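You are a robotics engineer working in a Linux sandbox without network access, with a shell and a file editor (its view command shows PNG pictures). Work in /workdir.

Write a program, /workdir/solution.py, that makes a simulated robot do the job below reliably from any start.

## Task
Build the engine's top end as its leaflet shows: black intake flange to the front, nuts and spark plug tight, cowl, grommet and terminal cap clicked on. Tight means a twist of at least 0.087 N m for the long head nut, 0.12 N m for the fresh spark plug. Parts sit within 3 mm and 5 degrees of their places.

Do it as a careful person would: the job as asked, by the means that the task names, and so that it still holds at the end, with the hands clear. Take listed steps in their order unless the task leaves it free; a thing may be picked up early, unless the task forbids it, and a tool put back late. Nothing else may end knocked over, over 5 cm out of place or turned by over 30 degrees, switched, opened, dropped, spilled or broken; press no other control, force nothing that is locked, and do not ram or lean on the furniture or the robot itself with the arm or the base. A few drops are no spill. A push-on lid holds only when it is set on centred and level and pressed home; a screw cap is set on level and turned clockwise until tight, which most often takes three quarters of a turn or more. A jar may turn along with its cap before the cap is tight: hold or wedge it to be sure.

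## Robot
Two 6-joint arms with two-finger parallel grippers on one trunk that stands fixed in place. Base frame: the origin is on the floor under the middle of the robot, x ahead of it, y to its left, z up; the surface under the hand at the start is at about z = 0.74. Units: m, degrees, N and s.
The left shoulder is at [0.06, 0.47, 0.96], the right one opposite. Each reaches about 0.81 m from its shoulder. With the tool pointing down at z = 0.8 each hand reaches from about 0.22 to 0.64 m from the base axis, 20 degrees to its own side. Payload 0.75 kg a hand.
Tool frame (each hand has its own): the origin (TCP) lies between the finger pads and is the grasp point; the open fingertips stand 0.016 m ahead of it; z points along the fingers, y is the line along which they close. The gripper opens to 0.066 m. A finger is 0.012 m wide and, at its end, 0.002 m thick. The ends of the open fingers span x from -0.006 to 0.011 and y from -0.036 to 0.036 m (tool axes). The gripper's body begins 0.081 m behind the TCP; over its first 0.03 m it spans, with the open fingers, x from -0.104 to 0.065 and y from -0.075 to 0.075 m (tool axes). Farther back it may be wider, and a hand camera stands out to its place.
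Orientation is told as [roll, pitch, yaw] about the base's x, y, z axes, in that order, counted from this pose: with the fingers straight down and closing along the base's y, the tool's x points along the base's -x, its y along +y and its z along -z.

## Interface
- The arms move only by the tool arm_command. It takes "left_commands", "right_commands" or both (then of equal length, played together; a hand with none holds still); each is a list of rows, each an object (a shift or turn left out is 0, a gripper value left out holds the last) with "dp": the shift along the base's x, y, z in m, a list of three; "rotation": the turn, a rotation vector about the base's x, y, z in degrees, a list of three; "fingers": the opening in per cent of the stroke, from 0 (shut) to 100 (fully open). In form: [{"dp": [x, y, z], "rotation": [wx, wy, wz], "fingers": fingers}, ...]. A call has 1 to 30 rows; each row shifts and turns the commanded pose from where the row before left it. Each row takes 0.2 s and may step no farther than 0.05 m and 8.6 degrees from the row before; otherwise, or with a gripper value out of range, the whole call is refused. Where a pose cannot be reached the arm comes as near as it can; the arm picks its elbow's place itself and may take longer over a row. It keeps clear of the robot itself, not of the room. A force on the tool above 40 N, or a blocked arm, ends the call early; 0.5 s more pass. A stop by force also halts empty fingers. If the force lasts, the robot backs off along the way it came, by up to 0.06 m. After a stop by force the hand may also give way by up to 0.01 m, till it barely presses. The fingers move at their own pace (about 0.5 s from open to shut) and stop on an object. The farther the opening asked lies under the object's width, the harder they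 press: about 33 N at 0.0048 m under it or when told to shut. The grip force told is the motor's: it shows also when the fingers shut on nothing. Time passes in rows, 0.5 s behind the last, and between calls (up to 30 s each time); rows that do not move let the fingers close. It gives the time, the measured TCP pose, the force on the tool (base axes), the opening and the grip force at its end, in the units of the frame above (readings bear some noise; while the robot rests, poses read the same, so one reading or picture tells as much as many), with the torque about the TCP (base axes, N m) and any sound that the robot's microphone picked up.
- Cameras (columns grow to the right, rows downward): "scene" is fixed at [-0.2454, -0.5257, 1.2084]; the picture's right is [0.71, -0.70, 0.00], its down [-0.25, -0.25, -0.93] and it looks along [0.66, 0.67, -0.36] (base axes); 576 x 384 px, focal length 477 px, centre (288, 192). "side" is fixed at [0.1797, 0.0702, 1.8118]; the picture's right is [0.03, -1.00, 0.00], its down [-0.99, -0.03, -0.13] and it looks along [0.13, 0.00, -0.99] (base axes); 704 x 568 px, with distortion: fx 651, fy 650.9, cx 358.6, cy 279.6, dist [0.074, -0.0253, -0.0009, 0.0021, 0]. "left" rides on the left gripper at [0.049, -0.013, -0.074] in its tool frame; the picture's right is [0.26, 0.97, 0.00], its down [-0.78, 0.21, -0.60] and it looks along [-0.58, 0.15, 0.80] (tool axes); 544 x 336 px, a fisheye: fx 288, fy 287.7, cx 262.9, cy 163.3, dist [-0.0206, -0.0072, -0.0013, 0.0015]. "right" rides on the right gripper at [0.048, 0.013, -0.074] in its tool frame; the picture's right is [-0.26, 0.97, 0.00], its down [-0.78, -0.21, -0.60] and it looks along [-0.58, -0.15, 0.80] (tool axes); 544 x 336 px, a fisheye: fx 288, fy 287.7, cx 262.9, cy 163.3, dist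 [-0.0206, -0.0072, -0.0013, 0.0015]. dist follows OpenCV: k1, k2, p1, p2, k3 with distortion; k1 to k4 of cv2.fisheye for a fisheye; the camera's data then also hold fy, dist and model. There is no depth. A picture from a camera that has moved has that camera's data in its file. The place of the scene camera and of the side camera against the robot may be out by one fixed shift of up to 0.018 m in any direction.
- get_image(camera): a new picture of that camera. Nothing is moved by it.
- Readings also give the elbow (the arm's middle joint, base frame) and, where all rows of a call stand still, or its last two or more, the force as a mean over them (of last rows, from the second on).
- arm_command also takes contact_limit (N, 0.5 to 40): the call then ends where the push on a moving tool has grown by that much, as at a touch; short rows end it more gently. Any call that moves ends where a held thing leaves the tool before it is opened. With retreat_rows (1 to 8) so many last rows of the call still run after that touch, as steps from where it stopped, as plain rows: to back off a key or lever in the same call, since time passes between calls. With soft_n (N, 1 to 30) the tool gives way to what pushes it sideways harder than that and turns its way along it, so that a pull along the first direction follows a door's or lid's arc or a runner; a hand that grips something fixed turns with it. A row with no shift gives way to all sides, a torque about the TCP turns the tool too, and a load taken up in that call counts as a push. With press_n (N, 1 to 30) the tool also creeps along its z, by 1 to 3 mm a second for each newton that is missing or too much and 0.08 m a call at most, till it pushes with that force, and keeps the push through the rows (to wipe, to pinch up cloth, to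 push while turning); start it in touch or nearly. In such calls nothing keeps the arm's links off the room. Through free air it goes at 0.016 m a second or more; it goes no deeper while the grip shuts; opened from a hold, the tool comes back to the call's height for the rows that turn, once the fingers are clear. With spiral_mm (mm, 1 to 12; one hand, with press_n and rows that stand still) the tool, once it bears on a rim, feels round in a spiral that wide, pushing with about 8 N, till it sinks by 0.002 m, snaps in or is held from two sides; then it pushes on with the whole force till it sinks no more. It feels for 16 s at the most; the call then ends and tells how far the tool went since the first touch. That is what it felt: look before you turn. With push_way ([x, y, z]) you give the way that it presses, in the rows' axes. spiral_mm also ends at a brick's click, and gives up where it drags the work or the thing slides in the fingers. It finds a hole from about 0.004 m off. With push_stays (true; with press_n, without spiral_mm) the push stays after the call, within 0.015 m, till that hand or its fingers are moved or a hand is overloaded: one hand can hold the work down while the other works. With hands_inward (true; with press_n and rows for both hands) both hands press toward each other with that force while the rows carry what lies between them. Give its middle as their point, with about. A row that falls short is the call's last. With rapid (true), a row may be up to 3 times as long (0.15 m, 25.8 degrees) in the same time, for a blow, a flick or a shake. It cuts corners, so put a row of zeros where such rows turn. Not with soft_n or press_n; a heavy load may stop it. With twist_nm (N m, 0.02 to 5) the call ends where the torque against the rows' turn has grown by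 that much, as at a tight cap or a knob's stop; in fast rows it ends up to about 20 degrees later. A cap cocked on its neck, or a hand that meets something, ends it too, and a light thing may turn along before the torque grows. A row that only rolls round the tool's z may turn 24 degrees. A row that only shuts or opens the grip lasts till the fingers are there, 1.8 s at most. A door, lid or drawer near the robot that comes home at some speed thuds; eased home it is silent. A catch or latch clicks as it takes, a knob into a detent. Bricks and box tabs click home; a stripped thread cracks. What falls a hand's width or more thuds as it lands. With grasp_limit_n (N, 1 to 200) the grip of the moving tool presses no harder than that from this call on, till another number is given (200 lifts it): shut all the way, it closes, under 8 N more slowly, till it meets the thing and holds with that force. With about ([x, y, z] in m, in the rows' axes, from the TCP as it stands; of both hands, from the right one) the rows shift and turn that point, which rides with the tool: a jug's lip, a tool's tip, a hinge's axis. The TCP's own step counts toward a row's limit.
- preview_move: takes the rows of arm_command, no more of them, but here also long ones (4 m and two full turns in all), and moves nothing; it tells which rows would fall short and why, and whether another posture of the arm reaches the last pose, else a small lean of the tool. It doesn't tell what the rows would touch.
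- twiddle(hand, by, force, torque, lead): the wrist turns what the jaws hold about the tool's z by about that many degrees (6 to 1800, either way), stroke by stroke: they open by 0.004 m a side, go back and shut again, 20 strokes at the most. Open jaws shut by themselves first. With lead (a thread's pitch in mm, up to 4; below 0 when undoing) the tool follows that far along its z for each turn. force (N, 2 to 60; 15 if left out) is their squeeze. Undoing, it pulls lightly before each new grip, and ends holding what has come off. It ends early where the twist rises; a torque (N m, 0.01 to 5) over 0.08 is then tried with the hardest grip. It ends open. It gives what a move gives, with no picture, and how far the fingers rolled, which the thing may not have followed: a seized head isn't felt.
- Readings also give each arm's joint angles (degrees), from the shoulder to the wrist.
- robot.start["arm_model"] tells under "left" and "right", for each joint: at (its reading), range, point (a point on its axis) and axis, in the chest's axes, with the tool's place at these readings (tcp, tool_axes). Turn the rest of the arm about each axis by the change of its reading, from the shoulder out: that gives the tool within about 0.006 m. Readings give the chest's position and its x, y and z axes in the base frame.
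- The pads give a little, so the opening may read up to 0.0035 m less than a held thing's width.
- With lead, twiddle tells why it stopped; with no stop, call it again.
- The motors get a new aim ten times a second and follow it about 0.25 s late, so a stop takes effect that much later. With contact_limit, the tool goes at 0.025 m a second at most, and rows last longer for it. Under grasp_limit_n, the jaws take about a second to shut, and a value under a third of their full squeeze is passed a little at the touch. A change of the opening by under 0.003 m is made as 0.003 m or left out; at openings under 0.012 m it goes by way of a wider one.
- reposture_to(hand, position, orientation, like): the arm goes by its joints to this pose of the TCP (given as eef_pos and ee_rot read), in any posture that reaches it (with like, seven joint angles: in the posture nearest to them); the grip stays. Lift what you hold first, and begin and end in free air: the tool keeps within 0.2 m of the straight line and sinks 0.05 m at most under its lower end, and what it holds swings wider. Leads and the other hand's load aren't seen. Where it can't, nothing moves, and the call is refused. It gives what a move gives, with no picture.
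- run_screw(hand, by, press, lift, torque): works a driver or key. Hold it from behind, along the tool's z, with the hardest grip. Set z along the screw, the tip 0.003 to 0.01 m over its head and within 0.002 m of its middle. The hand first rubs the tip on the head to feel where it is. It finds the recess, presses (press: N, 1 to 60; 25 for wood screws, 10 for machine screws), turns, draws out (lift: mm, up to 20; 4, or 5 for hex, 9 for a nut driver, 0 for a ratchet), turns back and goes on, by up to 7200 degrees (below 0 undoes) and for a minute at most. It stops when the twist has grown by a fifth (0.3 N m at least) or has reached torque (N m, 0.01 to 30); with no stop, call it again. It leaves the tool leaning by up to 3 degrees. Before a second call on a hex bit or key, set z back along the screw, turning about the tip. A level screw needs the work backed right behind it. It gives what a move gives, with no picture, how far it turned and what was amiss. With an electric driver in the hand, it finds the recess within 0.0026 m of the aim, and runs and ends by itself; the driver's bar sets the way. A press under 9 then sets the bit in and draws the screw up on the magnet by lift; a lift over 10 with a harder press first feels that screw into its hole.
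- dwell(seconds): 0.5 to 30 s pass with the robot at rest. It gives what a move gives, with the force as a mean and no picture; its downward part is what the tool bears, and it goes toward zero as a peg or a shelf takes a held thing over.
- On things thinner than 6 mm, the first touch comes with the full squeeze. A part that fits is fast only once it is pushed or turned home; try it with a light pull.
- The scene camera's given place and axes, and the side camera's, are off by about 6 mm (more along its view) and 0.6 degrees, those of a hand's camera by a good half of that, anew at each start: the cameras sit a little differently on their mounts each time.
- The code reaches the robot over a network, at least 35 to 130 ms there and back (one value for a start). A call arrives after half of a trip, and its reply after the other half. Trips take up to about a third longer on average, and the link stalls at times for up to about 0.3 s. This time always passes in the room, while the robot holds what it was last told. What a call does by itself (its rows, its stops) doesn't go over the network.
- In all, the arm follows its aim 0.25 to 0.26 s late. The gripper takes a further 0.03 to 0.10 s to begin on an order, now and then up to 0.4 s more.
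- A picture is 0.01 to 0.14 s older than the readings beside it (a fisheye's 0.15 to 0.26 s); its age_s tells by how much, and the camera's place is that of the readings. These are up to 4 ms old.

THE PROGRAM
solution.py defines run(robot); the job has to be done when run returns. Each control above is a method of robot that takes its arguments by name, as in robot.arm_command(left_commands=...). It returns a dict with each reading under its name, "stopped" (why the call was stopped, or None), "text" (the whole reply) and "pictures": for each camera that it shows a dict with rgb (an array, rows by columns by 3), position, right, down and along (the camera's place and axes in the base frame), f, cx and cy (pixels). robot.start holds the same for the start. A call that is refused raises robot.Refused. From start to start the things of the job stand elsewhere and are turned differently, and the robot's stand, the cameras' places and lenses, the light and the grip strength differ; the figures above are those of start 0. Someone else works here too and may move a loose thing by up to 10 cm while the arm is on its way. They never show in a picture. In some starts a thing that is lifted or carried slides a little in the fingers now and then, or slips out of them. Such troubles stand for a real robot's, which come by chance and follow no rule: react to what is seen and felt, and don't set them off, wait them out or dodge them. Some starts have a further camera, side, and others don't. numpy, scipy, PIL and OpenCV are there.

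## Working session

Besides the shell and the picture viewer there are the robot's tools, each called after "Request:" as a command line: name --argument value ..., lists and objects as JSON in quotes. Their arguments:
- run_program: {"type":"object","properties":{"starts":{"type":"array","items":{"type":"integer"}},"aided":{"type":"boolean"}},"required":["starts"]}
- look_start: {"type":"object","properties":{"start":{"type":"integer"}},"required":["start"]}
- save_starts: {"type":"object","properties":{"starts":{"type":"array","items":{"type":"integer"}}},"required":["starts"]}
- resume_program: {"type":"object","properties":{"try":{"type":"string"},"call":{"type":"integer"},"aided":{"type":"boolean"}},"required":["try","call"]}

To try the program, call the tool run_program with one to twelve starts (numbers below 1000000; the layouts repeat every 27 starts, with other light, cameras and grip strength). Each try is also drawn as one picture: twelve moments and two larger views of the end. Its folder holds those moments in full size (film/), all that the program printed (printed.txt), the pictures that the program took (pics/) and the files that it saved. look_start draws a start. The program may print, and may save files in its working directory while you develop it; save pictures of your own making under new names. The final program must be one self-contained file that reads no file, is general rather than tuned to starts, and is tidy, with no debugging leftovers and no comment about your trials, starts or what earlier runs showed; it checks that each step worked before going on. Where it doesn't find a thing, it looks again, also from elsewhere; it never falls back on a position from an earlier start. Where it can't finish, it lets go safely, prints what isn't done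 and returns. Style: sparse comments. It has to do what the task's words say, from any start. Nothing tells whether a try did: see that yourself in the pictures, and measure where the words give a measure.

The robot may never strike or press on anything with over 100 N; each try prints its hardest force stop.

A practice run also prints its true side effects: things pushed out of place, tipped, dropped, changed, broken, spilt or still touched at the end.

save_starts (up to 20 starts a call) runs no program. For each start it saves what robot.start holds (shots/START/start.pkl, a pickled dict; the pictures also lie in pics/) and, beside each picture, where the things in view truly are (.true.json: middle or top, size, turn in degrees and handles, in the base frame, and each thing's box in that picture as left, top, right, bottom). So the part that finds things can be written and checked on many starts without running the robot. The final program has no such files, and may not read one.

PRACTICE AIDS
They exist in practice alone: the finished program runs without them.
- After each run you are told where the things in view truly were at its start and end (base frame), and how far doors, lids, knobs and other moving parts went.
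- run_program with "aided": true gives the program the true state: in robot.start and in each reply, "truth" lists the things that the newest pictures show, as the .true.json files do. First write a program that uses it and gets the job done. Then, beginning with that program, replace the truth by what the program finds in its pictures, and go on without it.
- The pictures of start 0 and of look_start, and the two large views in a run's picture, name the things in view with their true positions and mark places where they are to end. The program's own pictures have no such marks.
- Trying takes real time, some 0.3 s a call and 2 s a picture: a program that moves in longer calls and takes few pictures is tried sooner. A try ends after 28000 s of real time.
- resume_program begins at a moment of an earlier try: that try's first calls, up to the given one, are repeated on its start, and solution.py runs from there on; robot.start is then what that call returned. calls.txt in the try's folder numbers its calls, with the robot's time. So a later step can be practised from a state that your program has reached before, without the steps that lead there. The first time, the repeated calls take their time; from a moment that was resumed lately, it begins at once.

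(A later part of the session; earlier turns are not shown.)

```bash
cd /workdir; ls; ls w w/src; wc -l w/src/*.py w/devhook.py; cat w/build.sh; cat w/src/a_geom.py w/src/b_solid.py
```

```text
pics
runs
shots
solution.py
start0
w
w:
__pycache__
a.png
b.png
base0.py
base1.py
base2.py
build.sh
cal.pkl
cal2.pkl
cal3.pkl
dev.py
devhook.py
eng.pkl
f1.py
f2.py
fit0.py
g1.py
g2.py
g3.py
g4.py
g5.py
g6.py
h1.py
h2.py
h3.py
h4.py
h5.py
h6.py
h7.py
h8.py
kin.py
m.png
m1.png
m2.png
mask.pkl
mont.py
sets.pkl
src
t1.py
t2.py
t3.py
t4.py
t5.py
t6.py
t7.py
t8.py
tr.py
x1.py
x2.py
x3.py
x4.py
x5.py

w/src:
a_geom.py
b_solid.py
c_parts.py
d_vision.py
e_arm.py
f_room.py
h_start.py
j_bench.py
  127 w/src/a_geom.py
  129 w/src/b_solid.py
  120 w/src/c_parts.py
  173 w/src/d_vision.py
  200 w/src/e_arm.py
  136 w/src/f_room.py
  115 w/src/h_start.py
  151 w/src/j_bench.py
   84 w/devhook.py
 1235 total
#!/bin/bash
# build.sh [exp file]: dev build; without an argument the final program
cd /workdir; cat w/src/[a-y]_*.py > solution.py
if [ -n "$1" ]; then cat w/devhook.py "$@" >> solution.py; fi
python -c "import ast;ast.parse(open('solution.py').read())"
"""Builds the top end of a small engine with two arms and their hand cameras.

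Lengths are in mm. The world frame stands on the table under the cylinder's axis, x toward the leaflet.
"""
import cv2
import numpy as np
from scipy.optimize import least_squares
from scipy.spatial.transform import Rotation


class Trouble(Exception):
    """A step did not go as it should."""


# ---------------------------------------------------------------- poses

def shift(x=0.0, y=0.0, z=0.0):
    T = np.eye(4)
    T[:3, 3] = x, y, z
    return T


def turn(axis, degrees):
    a = np.radians(degrees)
    T = np.zeros(np.shape(a) + (4, 4)) + np.eye(4)
    i, j = {'x': (1, 2), 'y': (2, 0), 'z': (0, 1)}[axis]
    T[..., i, i] = T[..., j, j] = np.cos(a)
    T[..., j, i] = np.sin(a)
    T[..., i, j] = -np.sin(a)
    return T


def inverse(T):
    return np.linalg.inv(T)


def carry(T, points):
    return np.asarray(points) @ np.swapaxes(T[..., :3, :3], -1, -2) + (T[:3, 3] if T.ndim == 2 else T[..., None, :3, 3])


def nudged(T, d):
    """T turned about its own origin by d[:3] (degrees) and shifted by d[3:], both in the parent's axes."""
    out = T.copy()
    out[:3, :3] = cv2.Rodrigues(np.radians(np.array(d[:3], float)))[0] @ T[:3, :3]
    out[:3, 3] += d[3:]
    return out


def offset(A, B):
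    """The nudge that takes B to A."""
    rotation = Rotation.from_matrix(A[..., :3, :3] @ np.swapaxes(B[..., :3, :3], -1, -2))
    return np.concatenate([rotation.as_rotvec(degrees=True), A[..., :3, 3] - B[..., :3, 3]], -1)


def norm(v):
    return np.linalg.norm(v, axis=-1)


def unit(v):
    return v / (norm(v)[..., None] + 1e-12)


def heading(v):
    return np.degrees(np.arctan2(v[..., 1], v[..., 0]))


def lean(T):
    """Angle between a pose's z and the upright."""
    return np.degrees(np.arccos(np.clip(T[..., 2, 2], -1, 1)))


def wrapped(degrees, period=360.0):
    return (degrees + period / 2) % period - period / 2


DOWN = turn('y', 180)


# ---------------------------------------------------------------- arm geometry, from the shoulder

UPPER_ARM, ELBOW_SET, FOREARM, HAND = 300.0, 59.55, 300.0, 199.72
JOINT_LOW = np.array([-170, -95, 27, -165, 13, -168])
JOINT_HIGH = np.array([170, 66, 165, 165, 120, 168])


def links(q):
    """Poses of the elbow, the wrist and the tool."""
    q = np.moveaxis(np.asarray(q, float), -1, 0)
    elbow = turn('z', q[0]) @ turn('y', q[1]) @ shift(ELBOW_SET, 0, UPPER_ARM) @ turn('y', q[2])
    wrist = elbow @ shift(z=FOREARM) @ turn('z', q[3]) @ turn('y', q[4])
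    return elbow, wrist, wrist @ turn('z', q[5]) @ shift(z=HAND)


def joints_for(T):
    """Joint angles for tool poses, elbow up and wrist bent forward; NaN where out of reach."""
    w = T[..., :3, 3] - HAND * T[..., :3, 2]
    upper, bend = np.hypot(UPPER_ARM, ELBOW_SET), np.arctan2(ELBOW_SET, UPPER_ARM)
    c = (norm(w) ** 2 - upper ** 2 - FOREARM ** 2) / (2 * upper * FOREARM)
    e = np.where(np.abs(c) < 1, np.arccos(np.clip(c, -1, 1)), np.nan)
    q0 = heading(w)
    q1 = np.degrees(np.arctan2(norm(w[..., :2]), w[..., 2])
                    - np.arctan2(FOREARM * np.sin(e), upper + FOREARM * np.cos(e)) - bend)
    q2 = np.degrees(e + bend)
    M = turn('y', -q1 - q2) @ turn('z', -q0) @ T
    return np.stack([q0, q1, q2, heading(M[..., :2, 2]), lean(M),
                     np.degrees(np.arctan2(M[..., 2, 1], -M[..., 2, 0]))], -1)


def joint_margin(q):
    return np.nan_to_num(np.minimum(q - JOINT_LOW, JOINT_HIGH - q).min(-1), nan=-99.0)


def weight_torques(q):
    """Rough torque of the arm's own weight on each joint, N m."""
    q = np.asarray(q, float)
    elbow, wrist, tool = links(q)
    e, w = elbow[..., :3, 3], wrist[..., :3, 3]
    hand = (tool @ [-10, 0, -90, 1])[..., :3]
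    masses = [(1, 0.8, 0.7 * e), (2, 0.75, 0.45 * e + 0.55 * w), (5, 0.75, hand)]
    joints = [(1, 0 * e, elbow[..., :3, 1]), (2, e, elbow[..., :3, 1]), (3, e, elbow[..., :3, 2]), (4, w, wrist[..., :3, 1])]
    out = np.zeros_like(q)
    for j, origin, axis in joints:
        for last, mass, centre in masses:
            if last >= j:
                arm = centre - origin
                out[..., j] += mass * 9.81e-3 * (arm[..., 0] * axis[..., 1] - arm[..., 1] * axis[..., 0])
    return out


# ---------------------------------------------------------------- solids

def circle(radius, x=0.0, y=0.0, count=None):
    count = count or int(np.clip(4 * round(radius * 0.5 + 2), 12, 40))
    a = np.arange(count) * 2 * np.pi / count
    return np.c_[x + radius * np.cos(a), y + radius * np.sin(a)]


def polygon(across_flats, count):
    a = (np.arange(count) + 0.5) * 2 * np.pi / count + np.pi / 2
    return across_flats / 2 / np.cos(np.pi / count) * np.c_[np.cos(a), np.sin(a)]


def rectangle(length, width, radius=0.0, x=0.0, y=0.0):
    out = []
    for k, (sx, sy) in enumerate([(1, 1), (-1, 1), (-1, -1), (1, -1)]):
        a = np.radians(90 * k + np.linspace(0, 90, 5 if radius else 1))
        out.append(np.c_[x + sx * (length / 2 - radius) + radius * np.cos(a),
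                         y + sy * (width / 2 - radius) + radius * np.sin(a)])
    return np.concatenate(out)


class Solid:
    """A convex outline drawn up from z0 to z1, with round holes.

    show picks the edges that a camera can rely on: t(op), b(ottom), s(ides), h(ole rims), c(reases).
    """

    def __init__(self, outline, z0, z1, top=None, holes=(), show='tbsh', place=np.eye(4), pitch=2.0):
        top = outline if top is None else top
        low, high = np.c_[outline, np.full(len(outline), z0)], np.c_[top, np.full(len(top), z1)]
        side = unit(np.cross(np.roll(low + high, -1, 0) - low - high, high - low))
        up = np.tile([0.0, 0, 1], (len(low), 1))
        self.place, self.holes, self.z0, self.z1 = place, list(holes), z0, z1
        self.back = inverse(place)
        self.normals = np.r_[side, up[:1], -up[:1]]
        self.levels = np.r_[(side * low).sum(1), z1, -z0]
        self.corners = carry(place, np.r_[low, high])
        self.middle = np.r_[low, high].mean(0)
        self.radius = norm(np.r_[low, high] - self.middle).max()
        lines = []
        if 't' in show:
            lines.append((high, np.roll(high, -1, 0), up, side))
        if 'b' in show:
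            lines.append((low, np.roll(low, -1, 0), -up, side))
        if 's' in show:
            lines.append((low, high, np.roll(side, 1, 0), side))
        for x, y, r in self.holes if 'h' in show else []:
            rim = circle(r, x, y)
            wall = unit(np.c_[[x, y] - (rim + np.roll(rim, -1, 0)) / 2, np.zeros(len(rim))])
            for z, face in (z1, 1.0), (z0, -1.0):
                ring = np.c_[rim, np.full(len(rim), z)]
                lines.append((ring, np.roll(ring, -1, 0), 0 * wall + [0, 0, face], wall))
        self.edges = np.zeros((0, 13))
        for a, b, first, second in lines:
            count = np.maximum(1, np.round(norm(b - a) / pitch)).astype(int)
            i = np.repeat(np.arange(len(a)), count)
            t = np.concatenate([(np.arange(n) + 0.5) / n for n in count])[:, None]
            crease = ('c' in show) & ((first * second).sum(1) < 0.8)
            axes = [v[i] @ place[:3, :3].T for v in (unit(b - a), first, second)]
            self.edges = np.r_[self.edges, np.c_[carry(place, a[i] + t * (b - a)[i]), *axes, crease[i]]]

    def hides(self, points, eye, grow=-0.2):
        P, eye = carry(self.back, points), carry(self.back, eye)
        way = unit(eye - P)
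        along = np.maximum(((self.middle - P) * way).sum(1), 0)
        near = np.flatnonzero(norm(P + along[:, None] * way - self.middle) < self.radius + max(grow, 0) * 2)
        hidden = np.zeros(len(P), bool)
        if len(near):
            P, way = P[near], way[near]
            rate = way @ self.normals.T + 1e-9
            t = (self.levels + grow - P @ self.normals.T) / rate
            enter = np.maximum(np.where(rate < 0, t, -1e9).max(1), 0)
            leave = np.minimum(np.where(rate > 0, t, 1e9).min(1), norm(eye - P))
            hit = enter < leave
            for x, y, r in self.holes:
                ends = [norm((P + s[:, None] * way)[:, :2] - [x, y]) for s in (enter, np.maximum(leave, enter))]
                hit &= np.maximum(*ends) > r - grow
            hidden[near] = hit
        return hidden


def rod(radius, z0, z1, top_radius=None, x=0.0, y=0.0, **options):
    low = circle(radius, x, y)
    return Solid(low, z0, z1, circle(top_radius or radius, x, y, len(low)), **options)


class Shape:
    def __init__(self, *solids, margin=-0.2):
        self.solids, self.margin = solids, margin
        self.edges = np.concatenate([s.edges for s in solids])
        self.corners = np.concatenate([s.corners for s in solids])

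    def facing(self, eye):
        """Which edge points lie on an outline, or on a crease that faces the eye."""
        look = eye - self.edges[:, :3]
        a, b = (look * self.edges[:, 6:9]).sum(1) > 0, (look * self.edges[:, 9:12]).sum(1) > 0
        return np.flatnonzero((a != b) | (a & (self.edges[:, 12] > 0)))

    def hides(self, points, eye):
        hidden = np.zeros(len(points), bool)
        for solid in self.solids:
            hidden |= solid.hides(points, eye, self.margin)
        return hidden


class Wires(Shape):
    """Bare lines, each given by its ends and its number of points."""

    def __init__(self, lines):
        self.solids = ()
        self.edges = np.array([np.r_[a + (b - a) * (i + 0.5) / n, unit(b - a), 0, 0, 1, 0, 0, -1, 1]
                               for a, b, n in lines for i in range(n)])


class Frame:
    """A pose that pictures may refine, in a parent frame or in the world, and the shape that rides on it."""

    def __init__(self, local, shape=None, parent=None):
        self.local, self.shape, self.parent = local.copy(), shape, parent

    @property
    def pose(self):
        return self.local if self.parent is None else self.parent.pose @ self.local

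    def chain(self):
        return [self] + (self.parent.chain() if self.parent else [])
```

```bash
cd /workdir; cat w/src/c_parts.py w/src/d_vision.py
```

```text
# ---------------------------------------------------------------- the hand and the engine

LENS_RIM = 1.02
TIP = np.array([3.0, 0.0, 16.75])
WIDE = 66.0


def finger_solids(gap, show=''):
    """Each finger is a wedge under a thick root; its pad leans in toward the tip."""
    out = []
    for s in (1, -1):
        def section(x0, x1, y0, y1):
            return rectangle(x1 - x0, y1 - y0, x=(x0 + x1) / 2, y=s * (gap + y0 + y1) / 2)
        waist = section(-23.6, 15.2, 5.3, 25.2)
        out.append(Solid(waist, -52, 0, section(-4.75, 4.7, 0.1, 2.8), show=show, place=shift(*TIP)))
        out.append(Solid(section(-31, 27, 7, 30), -72, -52, waist, show='', place=shift(*TIP)))
    return out


def finger_lines(gap):
    """The edges of the fingers that their own camera sees."""
    def pad(x, slope, back):
        return [x + slope * back, gap / 2 + 0.07 + 0.101 * back, -back]

    def flank(back):
        return [4.69 + 0.2026 * back, gap / 2 + 2.79 + 0.431 * back, -back]
    lines = [(pad(-4.76, -0.362, 2), pad(-4.76, -0.362, 58), 22), (flank(2), flank(50), 22),
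             (pad(-2.8, 0, 0), pad(2.7, 0, 0), 8), (pad(6.1, 0, 71.8), pad(17.1, 0, 71.8), 6),
             (pad(-4.91, 0.2026, 28), pad(-4.91, 0.2026, 58), 10), (pad(5.36, -0.364, 28), pad(5.36, -0.364, 50), 8)]
    return Wires([(TIP + np.multiply(a, [1, s, 1]), TIP + np.multiply(b, [1, s, 1]), n) for a, b, n in lines for s in (1, -1)])


STUDS = 20.0 * np.array([(1, 1), (-1, 1), (-1, -1), (1, -1)])
DECK, PISTON_TOP, STUD_TOP = 81.85, 109.95, 156.0
CRANK = shift(z=46) @ turn('y', 90)
CRANKCASE = Shape(
    Solid(rectangle(111.3, 131.4, x=9.8), 0.7, 5, pitch=4),
    Solid(rectangle(56.4, 60.4, 6), DECK - 8, DECK, holes=[(0, 0, 18.45)], show='thc'),
    Solid(rectangle(62, 62), 5, DECK - 6, show=''),
    Solid(rectangle(44, 96), 5, 14, show=''),
    rod(16.78, DECK - 8, PISTON_TOP, show='tsc'),
    rod(42, 28, 61, place=CRANK, show=''), rod(18, -44, -28, place=CRANK, show=''), rod(7, -60, -44, place=CRANK, show=''),
    *[rod(2.53, DECK, STUD_TOP, x=x, y=y, show='ts', pitch=2.5) for x, y in STUDS],
    *[rod(4.75, 5, 9.7, x=9.8 + 46.15 * a, y=56 * b, pitch=4) for a in (1, -1) for b in (1, -1)])


# ---------------------------------------------------------------- the parts

def tool_pose(point, azimuth, tilt, roll=0.0):
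    """The tool at a point, leaning by tilt from straight down so that it points along the azimuth."""
    return shift(*point) @ turn('z', azimuth) @ turn('y', -np.asarray(tilt)) @ turn('z', roll) @ DOWN


def grips(point, width, azimuths=(0,), bite=5.0, tilts=range(-60, 61, 6), dislike=0):
    """Ways to hold a part at a point that lies bite behind the fingertips: pose of the tool, width and cost."""
    return [(tool_pose(point, azimuth, tilt) @ shift(*[0, 0, bite] - TIP), width, dislike + abs(tilt) * (0.3 if tilt > 0 else 0.45))
            for azimuth in azimuths for tilt in tilts]


def stud_holes(radius):
    return [(x, y, radius) for x, y in STUDS]


class Kind:
    """A sort of part, in a frame at the middle of its foot. It looks the same when turned by period (0: round)."""

    def __init__(self, name, period, squeeze, ways, *solids, flips=False, lies=None):
        self.name, self.period, self.squeeze, self.flips, self.lies = name, period, squeeze, flips, lies
        self.shape = Shape(*solids)
        self.height, self.radius = self.shape.corners[:, 2].max(), norm(self.shape.corners[:, :2]).max()
        self.tools, self.widths, self.costs = map(np.array, zip(*ways))
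        self.twins = turn('z', np.arange(0, 360, period or 15))
        if flips:
            self.twins = np.r_[self.twins, shift(z=self.height) @ turn('x', 180) @ self.twins]


STEEP = range(-108, 109, 6)
BASE_GASKET = Kind('base gasket', 180, 6, grips((0, 0, 0.7), 60, dislike=4) + grips((0, 0, 0.7), 56, [90]),
                   Solid(rectangle(55.8, 59.8, 6), 0, 1.5, holes=[(0, 0, 19.1)] + stud_holes(3.75)))
BORE = [(0, 0, 17.13)] + stud_holes(3.47)
BARREL = Kind('barrel', 360, 200, grips((0, 0, 42), 58, [90, 270], 4) + grips((0, 24, 41), 16, [0, 180], 6, dislike=15)
              + grips((0, -24, 41), 16, [0, 180], 6, dislike=15),
              Solid(rectangle(58.1, 64, 7.5), 1.9, 47.8, holes=BORE, show='tbsc'),
              Solid(rectangle(53.8, 53.8, 5.9), 47.8, 48, holes=BORE, show='thc'),
              Solid(rectangle(21.6, 27.3, 3), 29, 34.2, place=shift(z=24) @ turn('y', -90), show='ts'),
              rod(5.5, 34.2, 34.3, place=shift(z=24) @ turn('y', -90), show='t'))
COPPER_GASKET = Kind('copper gasket', 180, 6, grips((0, 0, 0.5), 54, [0, 90], 4),
                     Solid(rectangle(53.9, 53.9, 6), 0, 1, holes=[(0, 0, 17.6)] + stud_holes(3.75)))
HEAD = Kind('head', 180, 200, grips((0, 0, 22.5), 22.6, range(0, 180, 15), 4),
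            Solid(rectangle(58, 64, 7.4), 1, 14.2, holes=stud_holes(3.54), show='tbshc'),
            rod(11.3, 14.2, 27.55, show='tbs'), rod(8, 27.5, 27.55, holes=[(0, 0, 7.04)], show='hc'))
WASHER = Kind('washer', 0, 12, [grips((0, 0, 0.8), 14, bite=0.8 / np.cos(np.radians(t)) - 4.75 * np.tan(np.radians(abs(t))), tilts=[t])[0]
                                for t in range(-48, 49, 6)],
              rod(6.95, 0, 1.6, holes=[(0, 0, 3.46)], show='th', pitch=1), flips=True)
NUT = Kind('nut', 60, 200, grips((0, 0, 11), 10, bite=3, tilts=STEEP) + grips((0, 0, 11), 11.5, [30], 3, STEEP, dislike=20),
           Solid(polygon(10, 6), 0, 16, holes=[(0, 0, 2.97)], show='tbshc', pitch=1), flips=True, lies=5.0)
PLUG = Kind('spark plug', 60, 200, grips((0, 0, 16.5), 19, bite=3, tilts=STEEP) + grips((0, 0, 32), 10.6, [0, 30], 4, STEEP, dislike=25),
            rod(6.65, 0, 7.85, show='bs'), rod(8.95, 7.85, 11.9, show='bs'), Solid(polygon(18.9, 6), 11.9, 19, show='tbsc'),
            rod(7.35, 19, 25.8, 5.3, show='s'), rod(5.3, 25.8, 36.9, show='ts'), rod(2.85, 39, 45.1, show='ts'), lies=9.5)
COWL = Kind('cowl', 180, 200, grips((0, 0, 39.5), 37.6, range(0, 180, 15), 3),
            Solid(rectangle(64.8, 70.9, 9.1), 0, 32.7, holes=[(0, 0, 14.7)], show='tbs'),
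            rod(18.8, 32.7, 43, holes=[(0, 0, 14.7)], show='tshc'),
            *[Solid(rectangle(43.5, 3, y=y), 32.6, 32.7, show='t') for y in (-30.1, -24.05, 24.05, 30.1)])
GROMMET = Kind('grommet', 0, 10, grips((0, 0, 11), 41.8, bite=2.5),
               rod(20.9, 6.6, 13.4, holes=[(0, 0, 11.7)], show='tbs'), rod(20.9, 13.4, 15, 18.3, holes=[(0, 0, 11.7)], show='th'),
               rod(14.5, 0, 6.6, holes=[(0, 0, 11.8)], show='bsh'))
CAP = Kind('terminal cap', 0, 15, grips((0, 0, 23), 17.4, bite=4, tilts=STEEP),
           rod(8.7, 0, 30, show='bs'), rod(8.7, 30, 32.5, 6.4, show='tbs'), rod(8, 0, 0.1, holes=[(0, 0, 6)], show='hc'), lies=8.7)


class Part(Frame):
    def __init__(self, kind, pose):
        super().__init__(pose, kind.shape)
        self.kind, self.mounted = kind, False

    @property
    def middle(self):
        return carry(self.pose, [0, 0, self.kind.height / 2])


# ---------------------------------------------------------------- pictures

def sample(image, uv):
    uv = uv.astype(np.float32)
    return cv2.remap(image, uv[..., 0], uv[..., 1], cv2.INTER_CUBIC, borderMode=cv2.BORDER_REPLICATE)


class View:
    """A hand camera's picture, with the frames of the hand and the camera when it was taken."""
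    BINS, PAD = 8, 70

    def __init__(self, picture, hand, mount, gap):
        self.rgb = np.ascontiguousarray(picture['rgb'])
        self.focal = np.array([picture['f'], picture.get('fy', picture['f'])])
        self.centre = np.array([picture['cx'], picture['cy']])
        self.bend = np.r_[np.asarray(picture['dist'])[3::-1], 1.0]
        self.size = np.array(self.rgb.shape[1::-1])
        self.hand, self.gap = Frame(hand), gap
        self.camera = Frame(mount, parent=self.hand)
        self.tone = cv2.GaussianBlur(np.sqrt(self.rgb.astype(np.float32) + 8) * 16, (0, 0), 0.6)
        self.clear = self.clear_of_fingers()
        self.edge_maps = None

    @property
    def eye(self):
        return self.camera.pose[:3, 3]

    def project(self, points):
        X = carry(inverse(self.camera.pose), points)
        r = norm(X[..., :2]) + 1e-9
        angle = np.arctan2(r, X[..., 2])
        return X[..., :2] * (angle * np.polyval(self.bend, np.minimum(angle, 1.4) ** 2) / r)[..., None] * self.focal + self.centre

    def ray(self, uv):
        x = (np.asarray(uv, float) - self.centre) / self.focal
        angle = r = norm(x)[..., None] + 1e-9
        for _ in range(5):
            angle = r / np.polyval(self.bend, angle ** 2)
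        return np.concatenate([x / r * np.sin(angle), np.cos(angle)], -1) @ self.camera.pose[:3, :3].T

    def on_level(self, uv, z):
        way = self.ray(uv)
        return self.eye + way * (z - self.eye[2]) / np.minimum(way[..., 2:], -1e-3)

    def clear_of_fingers(self):
        mask = np.zeros(self.size[::-1], np.uint8)
        for solid in finger_solids(self.gap):
            a, b = solid.corners[:, None], solid.corners[None]
            points = np.concatenate([(a + t * (b - a)).reshape(-1, 3) for t in (0, 0.25, 0.5)])
            uv = self.project(carry(self.hand.pose, points))
            cv2.fillConvexPoly(mask, cv2.convexHull(np.round(uv).astype(np.int32)), 1)
        mask = cv2.dilate(mask, np.ones((5, 5), np.uint8))
        v, u = np.indices(mask.shape)
        mask[norm((np.stack([u, v], -1) - self.centre) / self.focal) > LENS_RIM] = 1
        mask[:3] = mask[-3:] = mask[:, :3] = mask[:, -3:] = 1
        return mask == 0

    def shows(self, uv):
        i = np.clip(np.round(uv).astype(int), 0, self.size - 1)
        return self.clear[i[..., 1], i[..., 0]]

    def outline(self, body, blockers=()):
        """The body's edge points that this camera should see, as rows of point and tangent in the body's frame."""
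        T = body.pose
        edges = body.shape.edges[body.shape.facing(carry(inverse(T), self.eye))]
        edges = edges[self.shows(self.project(carry(T, edges[:, :3])))]
        for other in [body] + [b for b in blockers if b is not body]:
            back = inverse(other.pose)
            edges = edges[~other.shape.hides(carry(back @ T, edges[:, :3]), carry(back, self.eye))]
        return edges[:, :6]

    def across(self, T, edges):
        """World points, their pixels, the edges' normals in the picture and the pixel shift along these per mm."""
        P, tangent = carry(T, edges[:, :3]), edges[:, 3:6] @ T[:3, :3].T
        side = unit(np.cross(P - self.eye, tangent))
        uv, ahead, aside = self.project(np.stack([P, P + 0.1 * tangent, P + 0.1 * side]))
        normal = unit(ahead - uv)[:, ::-1] * [1, -1]
        return P, uv, normal, side * ((aside - uv) * normal).sum(1)[:, None] / 0.1

    def find_edges(self, uv, normal, reach):
        """Distance along each normal to the likeliest edge, and how much that edge counts."""
        steps = np.arange(-reach - 1, reach + 1.01, 0.5)
        line = uv[:, None] + steps[:, None] * normal[:, None]
        tangent = (normal[:, ::-1] * [1, -1])[:, None]
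        a, b, c = (sample(self.tone, line + k * tangent) for k in (-1, 0, 1))
        mean = (a + b + c) / 3
        G = norm(mean[:, 2:] - mean[:, :-2])
        straight = G[:, 1:-1] > 0.9 * norm(c - a)[:, 2:-2]
        peak = (G[:, 1:-1] >= G[:, 2:]) & (G[:, 1:-1] >= G[:, :-2]) & straight
        merit = peak * np.sqrt(G[:, 1:-1]) * np.exp(-0.5 * (steps[2:-2] / (0.8 * reach)) ** 2)
        rows, i = np.arange(len(uv)), merit.argmax(1) + 1
        before, top, after = G[rows, i - 1], G[rows, i], G[rows, i + 1]
        distance = steps[i + 1] + np.clip(0.25 * (before - after) / (before - 2 * top + after - 1e-9), -0.5, 0.5)
        return distance, (merit.max(1) > 0) * np.clip((top - 3) / 10, 0, 1)

    def maps(self):
        """For each edge direction, how near every pixel is to such an edge."""
        if self.edge_maps is None:
            gx, gy = cv2.Sobel(self.tone, -1, 1, 0) / 8, cv2.Sobel(self.tone, -1, 0, 1) / 8
            xx, yy, xy = (gx * gx).sum(2), (gy * gy).sum(2), (gx * gy).sum(2)
            strength, angle = np.sqrt(xx + yy), 0.5 * np.arctan2(2 * xy, xx - yy)
            v, u = np.indices(strength.shape)
            here, step = np.stack([u, v], -1), np.stack([np.cos(angle), np.sin(angle)], -1)
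            ridge = (strength >= sample(strength, here + step)) & (strength >= sample(strength, here - step))
            edge = ridge * np.clip((strength - 2.5) / 7, 0, 1) * self.clear
            maps = []
            for k in range(self.BINS):
                match = edge * np.clip(3 * np.cos(2 * angle - 2 * np.pi * k / self.BINS) - 1.6, 0, 1)
                spread = cv2.GaussianBlur(cv2.dilate(match.astype(np.float32), np.ones((2, 2), np.uint8), anchor=(0, 0)), (0, 0), 0.9)
                maps.append(np.pad(np.where(self.clear, spread, 0.15), self.PAD, constant_values=0.15))
            self.edge_maps = np.array(maps, np.float32)
        return self.edge_maps

    def slide(self, T, edges, reach):
        """Slides an outline over the picture. Gives the best match and the pixels that its middle goes from and to."""
        edges = edges[::len(edges) // 250 + 1]
        _, uv, normal, _ = self.across(T, edges)
        k = np.round(np.arctan2(normal[:, 1], normal[:, 0]) / np.pi * self.BINS).astype(int) % self.BINS
        reach = int(min(reach, self.PAD))
        at = np.clip(np.floor(uv).astype(int), 0, self.size - 1) + self.PAD - reach
        windows = np.lib.stride_tricks.sliding_window_view(self.maps(), (2 * reach + 1,) * 2, (1, 2))
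        score = windows[k, at[:, 1], at[:, 0]].mean(0)
        v, u = np.unravel_index(score.argmax(), score.shape)
        return score[v, u], uv.mean(0), uv.mean(0) + [u - reach, v - reach]


def refine(pairs, free, blockers=(), reaches=(4, 3, 2, 1.5, 1.5)):
    """Moves the free frames till, for each pair of a view and a body, the body's edges lie on the picture's.

    free maps a frame to (expected pose, spread of its six nudges). Gives the share of each body's edge
    points that each view confirms, with their number, and the information that the pictures hold.
    """
    frames = list(free)
    bodies = list(dict.fromkeys([body for _, body in pairs] + list(blockers)))
    support = {}
    for step, reach in enumerate(reaches):
        if step % 2 == 0:
            outlines = {(view, body): view.outline(body, bodies) for view, body in pairs}
        H, g = np.zeros((6 * len(frames),) * 2), np.zeros(6 * len(frames))
        for (view, body), edges in outlines.items():
            support[view, body] = 0.0, len(edges)
            if len(edges) < 4:
                continue
            P, uv, normal, slope = view.across(body.pose, edges)
            distance, trust = view.find_edges(uv, normal, reach)
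            J = np.zeros((len(P), len(g)))
            for i, frame in enumerate(frames):
                sign = (frame in body.chain()) - (frame in view.camera.chain())
                if sign:
                    axes = frame.parent.pose[:3, :3] if frame.parent else np.eye(3)
                    J[:, 6 * i:6 * i + 6] = sign * np.c_[np.radians(np.cross(P - frame.pose[:3, 3], slope)) @ axes, slope @ axes]
            weight = trust / (1 + (distance / (0.3 * reach)) ** 2) / (0.4 * reach) ** 2
            H += J.T @ (J * weight[:, None])
            g += J.T @ (weight * distance)
            support[view, body] = np.mean((trust > 0.15) & (np.abs(distance) < 0.8)), len(edges)
        if frames:
            prior = np.concatenate([np.asarray(free[f][1], float) ** -2 for f in frames])
            drift = np.concatenate([offset(f.local, free[f][0]) for f in frames])
            d = np.linalg.solve(H + np.diag(prior), g - prior * drift)
            for i, frame in enumerate(frames):
                frame.local = nudged(frame.local, d[6 * i:6 * i + 6])
    return support, H


def spread(degrees, mm):
    return np.r_[np.broadcast_to(degrees, 3), np.broadcast_to(mm, 3)]


def share(support):
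    shares, counts = np.array(list(support.values())).T
    return shares @ counts / max(counts.sum(), 1)
```

```bash
cd /workdir; cat w/src/e_arm.py w/src/f_room.py
```

```text
# ---------------------------------------------------------------- the arms

class Calibration:
    """Takes joint readings to the true pose of the fingers, learned from pictures of the engine."""
    SPREAD = np.r_[0.3, 0.3, 4, 60, 60, 4, 0.01, 3, 3, 3, 3, 3, 0.02, 0.15, 0.15, 0.8, 0.8, 0.02, 0.3, 0.3, 0.3, 0.6, 0.6, 0.6]

    def __init__(self, shoulder):
        self.shoulder, self.values, self.sights = shoulder, np.zeros(24), []

    def terms(self, values):
        return nudged(self.shoulder, values[:6]), values[6:12], values[12:18], nudged(np.eye(4), values[18:])

    def hand(self, q, values=None, torques=None):
        base, zero, flex, tool = self.terms(self.values if values is None else values)
        return base @ links(q + zero + flex * (weight_torques(q) if torques is None else torques))[2] @ tool

    def joints(self, T):
        base, zero, flex, tool = self.terms(self.values)
        q = joints_for(inverse(base) @ T @ inverse(tool)) - zero
        return q - flex * weight_torques(q)

    def learn(self, q, T, information):
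        slack = np.linalg.inv(information + np.diag(spread(10, 50.0) ** -2)) + np.diag(spread(0.1, 0.4) ** 2)
        self.sights.append((q, T, np.linalg.inv(np.linalg.cholesky(slack))))
        Q, seen, weights = map(np.array, zip(*self.sights))
        torques = weight_torques(Q)

        def misfit(values):
            miss = np.einsum('nij,nj->ni', weights, offset(seen, self.hand(Q, values, torques)))
            miss *= (1 + (miss ** 2).sum(1, keepdims=True) / 40) ** -0.25
            return np.r_[miss.ravel(), values / self.SPREAD]
        self.values = least_squares(misfit, self.values, x_scale=self.SPREAD, max_nfev=12).x


class Arm:
    """One arm. Its joints trail their command by a sag and a band of friction, which every move allows for."""

    def __init__(self, rig, side):
        self.rig, self.side = rig, side
        self.shoulder = shift(60, 470 if side == 'left' else -470, 960)
        self.calibration = Calibration(shift(-500, 0, -740) @ self.shoulder)
        self.mount = inverse(self.shoulder @ links(self.q)[2]) @ camera_pose(rig.robot.start['pictures'][side])
        self.command, self.bias, self.drift = self.q, np.zeros((2, 6)), np.eye(4)
        self.held = None

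    def reading(self, name):
        return np.array(self.rig.reply[f'{self.side}_{name}'], float)

    @property
    def q(self):
        T = np.eye(4)
        T[:3, :3] = Rotation.from_euler('xyz', self.reading('ee_rot'), degrees=True).as_matrix()
        return joints_for(inverse(self.shoulder) @ shift(*self.reading('eef_pos') * 1000) @ T @ DOWN)

    @property
    def hand(self):
        return self.drift @ self.calibration.hand(self.q)

    @property
    def pose(self):
        """Lets the arm stand as the parent frame of what it holds."""
        return self.hand

    def joints(self, T):
        return self.calibration.joints(inverse(self.drift) @ T)

    @property
    def gap(self):
        return float(self.reading('finger_gap')) * 1000

    @property
    def base(self):
        return self.calibration.terms(self.calibration.values)[0]

    def reset(self, q):
        """Goes to these joints by an absolute order, so that the commanded pose is known."""
        T = self.shoulder @ links(q)[2]
        like = np.insert(q * ([-1, 1, 1, -1, 1, -1] if self.side == 'left' else 1), 2, 0)
        self.rig.call('reposture_to', hand=self.side, position=list(T[:3, 3] / 1000), like=list(like),
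                      orientation=list(Rotation.from_matrix((T @ DOWN)[:3, :3]).as_euler('xyz', degrees=True)))
        self.command = np.array(q, float)

    def send(self, commands, gap=None, **options):
        """Plays joint commands as rows. False where the robot stopped early."""
        steps = []
        for q in commands:
            last = steps[-1] if steps else self.command
            d = offset(links(q)[2], links(last)[2])
            count = int(max(norm(d[:3]) / 7.5, norm(d[3:]) / 42, np.abs(q - last).max() / 9)) + 1
            steps += [last + (q - last) * (i + 1) / count for i in range(count)]
        while steps:
            part, steps = steps[:30], steps[30:]
            poses = links([self.command] + part)[2]
            rows = [dict(dp=list(d[3:] / 1000), rotation=list(d[:3])) for d in offset(poses[1:], poses[:-1])]
            if gap is not None:
                rows[0]['fingers'] = float(np.clip(gap / WIDE * 100, 0, 100))
            reply = self.rig.call('arm_command', **{self.side + '_commands': rows}, **options)
            self.command = part[-1]
            if reply['stopped'] or 'short' in reply['text']:
                self.command = self.q
                return False
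        return True

    def lag(self, q, way):
        load = weight_torques(q)
        sag = np.array([0, 0.17 + 0.13 * load[1], 0.45, 0.9 * load[3], 0.15, 0])
        band = np.array([0.11, 0.21 + 0.08 * load[1], 0.4, 0.18, 0.2, 0.1])
        return sag - way * band + np.where(way > 0, self.bias[0], self.bias[1])

    def follow(self, path, **options):
        """Moves the joints themselves through these readings."""
        last, command, commands = self.q, self.command, []
        for q in path:
            moves = np.abs(q - last) > 0.04
            command = np.where(moves, q - self.lag(q, np.sign(q - last)), command)
            last = np.where(moves, q, last)
            commands.append(command)
        return self.send(commands, **options)

    def arc(self, q, start=None, pace=1.0):
        """Joint readings from start to q, evenly by the joints."""
        start = self.q if start is None else start
        poses = links(np.linspace(start, q, 9))[2]
        d = offset(poses[1:], poses[:-1])
        count = int(max(norm(d[:, :3]).sum() / 6.5, norm(d[:, 3:]).sum() / 28, np.abs(q - start).max() / 8) / pace) + 1
        return np.linspace(start, q, count + 1)[1:]

    def line(self, T, start=None, step=8.0):
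        """Joint readings that take the hand straight to T."""
        start = self.hand if start is None else start
        d = offset(T, start)
        count = int(max(norm(d[3:]) / step, norm(d[:3]) / 5)) + 1
        return self.joints(np.array([nudged(start, d * (i + 1) / count) for i in range(count)]))

    def steer(self, T, step=8.0, **options):
        path = self.line(T, step=step)
        if joint_margin(path).min() < -6:
            raise Trouble(f'the {self.side} arm cannot reach that far')
        return self.follow(path, **options)

    def settle(self, q):
        """One small correction toward these readings, learning what the lag model misses."""
        before = self.q
        self.follow([q])
        miss, moved = self.q - q, np.abs(self.q - before) > 0.04
        for row, way in enumerate((1, -1)):
            asked = (q - before) * way > 0.04
            self.bias[row] += asked * np.where(moved, 0.4, 0.8) * np.clip(miss, -0.5, 0.5)

    def home_in(self, T, probes, tolerance, height=1.5, tries=10):
        """Settles on T till the probe points, given in the hand's frame, are that near sideways and in height."""
        q = self.joints(T)
        if joint_margin(q) < -6:
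            raise Trouble(f'the {self.side} arm cannot reach that far')
        for _ in range(tries):
            miss = carry(self.hand, probes) - carry(T, probes)
            if norm(miss[:, :2]).max() < tolerance and abs(miss[:, 2].mean()) < height:
                return True
            self.settle(q)
            tolerance *= 1.05
        return False

    def fingers(self, gap, force=None):
        options = {} if force is None else dict(grasp_limit_n=force)
        self.send([self.command] * 2, gap=gap, **options)

    def look(self):
        self.rig.rest()
        picture = self.rig.call('get_image', camera=self.side)['pictures'][self.side]
        view = View(picture, self.hand, self.mount, self.gap)
        view.arm, view.q = self, self.q
        return view


def camera_pose(picture):
    T = shift(*np.array(picture['position']) * 1000)
    T[:3, :3] = Rotation.from_matrix(np.c_[picture['right'], picture['down'], picture['along']]).as_matrix()
    return T


class Rig:
    def __init__(self, robot):
        self.robot, self.reply, self.still = robot, dict(robot.start), False
        self.left, self.right = self.arms = Arm(self, 'left'), Arm(self, 'right')

    def call(self, name, **arguments):
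        reply = getattr(self.robot, name)(**arguments)
        self.reply.update({k: v for k, v in reply.items() if k != 'pictures'})
        self.still = name in ('dwell', 'get_image')
        return reply

    def rest(self):
        """Pictures come late, so the arms have to stand for a moment first."""
        if not self.still:
            self.call('dwell', seconds=0.5)

    def other(self, arm):
        return self.right if arm is self.left else self.left


# ---------------------------------------------------------------- keeping clear

def skin(solids, pitch):
    """Points spread over the faces of four-sided solids."""
    points = []
    for solid in solids:
        low, high = solid.corners[:4], solid.corners[4:]
        for t in np.linspace(0, 1, int(norm(high - low).max() / pitch) + 2):
            ring = low + t * (high - low)
            for a, b in zip(ring, np.roll(ring, -1, 0)):
                points.append(np.linspace(a, b, int(norm(b - a) / pitch) + 1, endpoint=False))
    return np.concatenate(points)


PALM_SOLIDS = [Solid(rectangle(76, 150), -135, -79, show=''), Solid(rectangle(36, 66, x=50), -115, -78, show=''),
               Solid(rectangle(70, 56, x=-70), -150, -88, show=''), Solid(rectangle(70, 70), -230, -135, show='')]
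PALM = skin(PALM_SOLIDS, 18)
BALLS = np.array([(0, 0, -5, 38), (0, 35, -55, 38), (0, -35, -55, 38), (0, 45, -105, 45), (0, -45, -105, 45),
                  (-72, 0, -115, 45), (45, 0, -92, 38), (0, 0, -165, 48)], float)


def hand_shape(gap):
    return Shape(*finger_solids(gap, 's'), *PALM_SOLIDS)


def forearm(arm, Q):
    elbow, wrist, _ = (arm.base @ T for T in links(Q))
    t = np.linspace(0, 1, 9)[:, None]
    return elbow[..., None, :3, 3] * t + wrist[..., None, :3, 3] * (1 - t)


def balls(arm, Q):
    return np.concatenate([carry(arm.calibration.hand(Q), BALLS[:, :3]), forearm(arm, Q)], -2), np.r_[BALLS[:, 3], [45] * 9]


def apart(arm, Q, other, q=None):
    """Room between this arm, at each of the readings Q, and the other."""
    (here, r), (there, s) = balls(arm, Q), balls(other, other.q if q is None else q)
    return (norm(here[..., None, :] - there) - r[:, None] - s).min((-1, -2))


def widened(image, radius):
    return cv2.dilate(image, cv2.getStructuringElement(cv2.MORPH_ELLIPSE, (2 * radius + 1,) * 2))


class Relief:
    """The height of everything on the table on a 1 mm grid, and how deep the robot would reach into it."""
    CORNER, SIZE = np.array([-400, -480]), (840, 1120)

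    def __init__(self, bodies, floor):
        self.heights = floor.copy()
        for body in bodies:
            for solid in body.shape.solids:
                corners, T = carry(body.pose, solid.corners), body.pose @ solid.place
                cells = np.clip(corners[:, :2] - self.CORNER, 0, np.array(self.SIZE) - 2)
                (x0, y0), (x1, y1) = cells.min(0).astype(int), cells.max(0).astype(int) + 2
                mask = np.zeros((x1 - x0, y1 - y0), np.uint8)
                cv2.fillConvexPoly(mask, cv2.convexHull(np.round(cells - [x0, y0]).astype(np.int32)[:, ::-1].copy()), 1)
                if lean(T) < 10 and solid.holes and solid.holes[0][2] > 10:
                    cv2.circle(mask, tuple(np.round(T[:2, 3] - self.CORNER - [x0, y0]).astype(int)[::-1].tolist()), int(solid.holes[0][2]), 0, -1)
                patch = self.heights[x0:x1, y0:y1]
                patch[mask > 0] = np.maximum(patch[mask > 0], corners[:, 2].max())
        self.maps = {0: self.heights}

    def depth(self, points, margin):
        if margin not in self.maps:
            self.maps[margin] = widened(self.heights, margin)
        i = np.clip(np.nan_to_num(points[..., :2] - self.CORNER + 0.5), 0, np.array(self.SIZE) - 1).astype(np.int32)
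        return np.maximum(self.maps[margin][i[..., 0], i[..., 1]] - points[..., 2], 0).max(-1)

    def arm_depth(self, arm, Q, margin=0):
        palm = carry(arm.calibration.hand(Q), PALM) - [0, 0, 4 + margin]
        return np.maximum(self.depth(palm, 10 + margin), self.depth(forearm(arm, Q) - [0, 0, 40 + margin], 36))

    def reach_depth(self, arm, Q, margin):
        """The same for the whole arm with its fingers and its load."""
        points = skin(finger_solids(arm.gap), 9)
        if arm.held:
            points = np.r_[points, carry(arm.held.local, arm.held.shape.corners[::2])]
        fingers = carry(arm.calibration.hand(Q), points) - [0, 0, margin]
        return np.maximum(self.depth(fingers, 4 + margin), self.arm_depth(arm, Q, margin))


def raised(q, height):
    """Joint readings with the hand that much higher, drawn in where the arm would have to stretch."""
    T = shift(z=height) @ links(q)[2]
    wrist = T[:3, 3] - HAND * T[:3, 2]
    T[:2, 3] -= unit(wrist[:2]) * max(0, norm(wrist[:2]) - np.sqrt(max(590 ** 2 - wrist[2] ** 2, 0)))
    up = joints_for(T)
    return np.clip(np.where(np.abs(up - q) < 60, up, q), JOINT_LOW + 3, JOINT_HIGH - 3) if height else q


def route(arm, goal, relief):
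    """Way points to the goal by the joints, and how near the way comes to anything."""
    start, best = arm.q, None
    for first, last in sorted(np.ndindex(5, 5), key=sum):
        stops = [start, raised(start, 55 * first), raised(goal, 55 * last), goal]
        Q = np.concatenate([arm.arc(b, a, pace=0.5) for a, b in zip(stops, stops[1:])])
        gap = apart(arm, Q, arm.rig.other(arm))
        risk = np.maximum(relief.reach_depth(arm, Q, 1), -gap)
        cost = 30 * risk.sum() + relief.reach_depth(arm, Q, 14).sum() + np.maximum(25 - gap, 0).sum() + 0.5 * len(Q)
        if best is None or cost < best[0]:
            best = cost, stops, risk[2:-2].max(initial=0)
        if cost <= 0.5 * len(Q):
            break
    return best[1:]


def travel(arm, goal, relief):
    stops, risk = route(arm, goal, relief)
    if risk > 6:
        raise Trouble(f'the {arm.side} arm has no free way')
    pace, arm.drift = 0.7 if arm.held else 1.0, np.eye(4)
    if not arm.follow(np.concatenate([arm.arc(b, a, pace) for a, b in zip(stops, stops[1:])])):
        raise Trouble(f'the {arm.side} arm was stopped on its way')


class Clutter:
    """What stands on the table, carved out by the pictures: wherever bare table shows, the way there is empty."""
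    LEVELS = np.array([2, 9, 17, 27, 40, 55, 70])

    def __init__(self):
        x, y = np.meshgrid(np.arange(-260, 330, 2), np.arange(-380, 500, 2), indexing='ij')
        self.ground = np.stack([x, y], -1)
        self.solid = np.ones((len(self.LEVELS) - 1,) + x.shape, bool)

    def carve(self, view):
        bare = bare_table(view)
        near = norm(self.ground - view.eye[:2]) < 380
        for solid, z in zip(self.solid, self.LEVELS):
            where = np.nonzero(solid & near)
            uv = view.project(np.c_[self.ground[where], np.full(len(where[0]), z)])
            i = np.clip(np.round(uv).astype(int), 0, view.size - 1)
            solid[where] = ~bare[i[:, 1], i[:, 0]]
```

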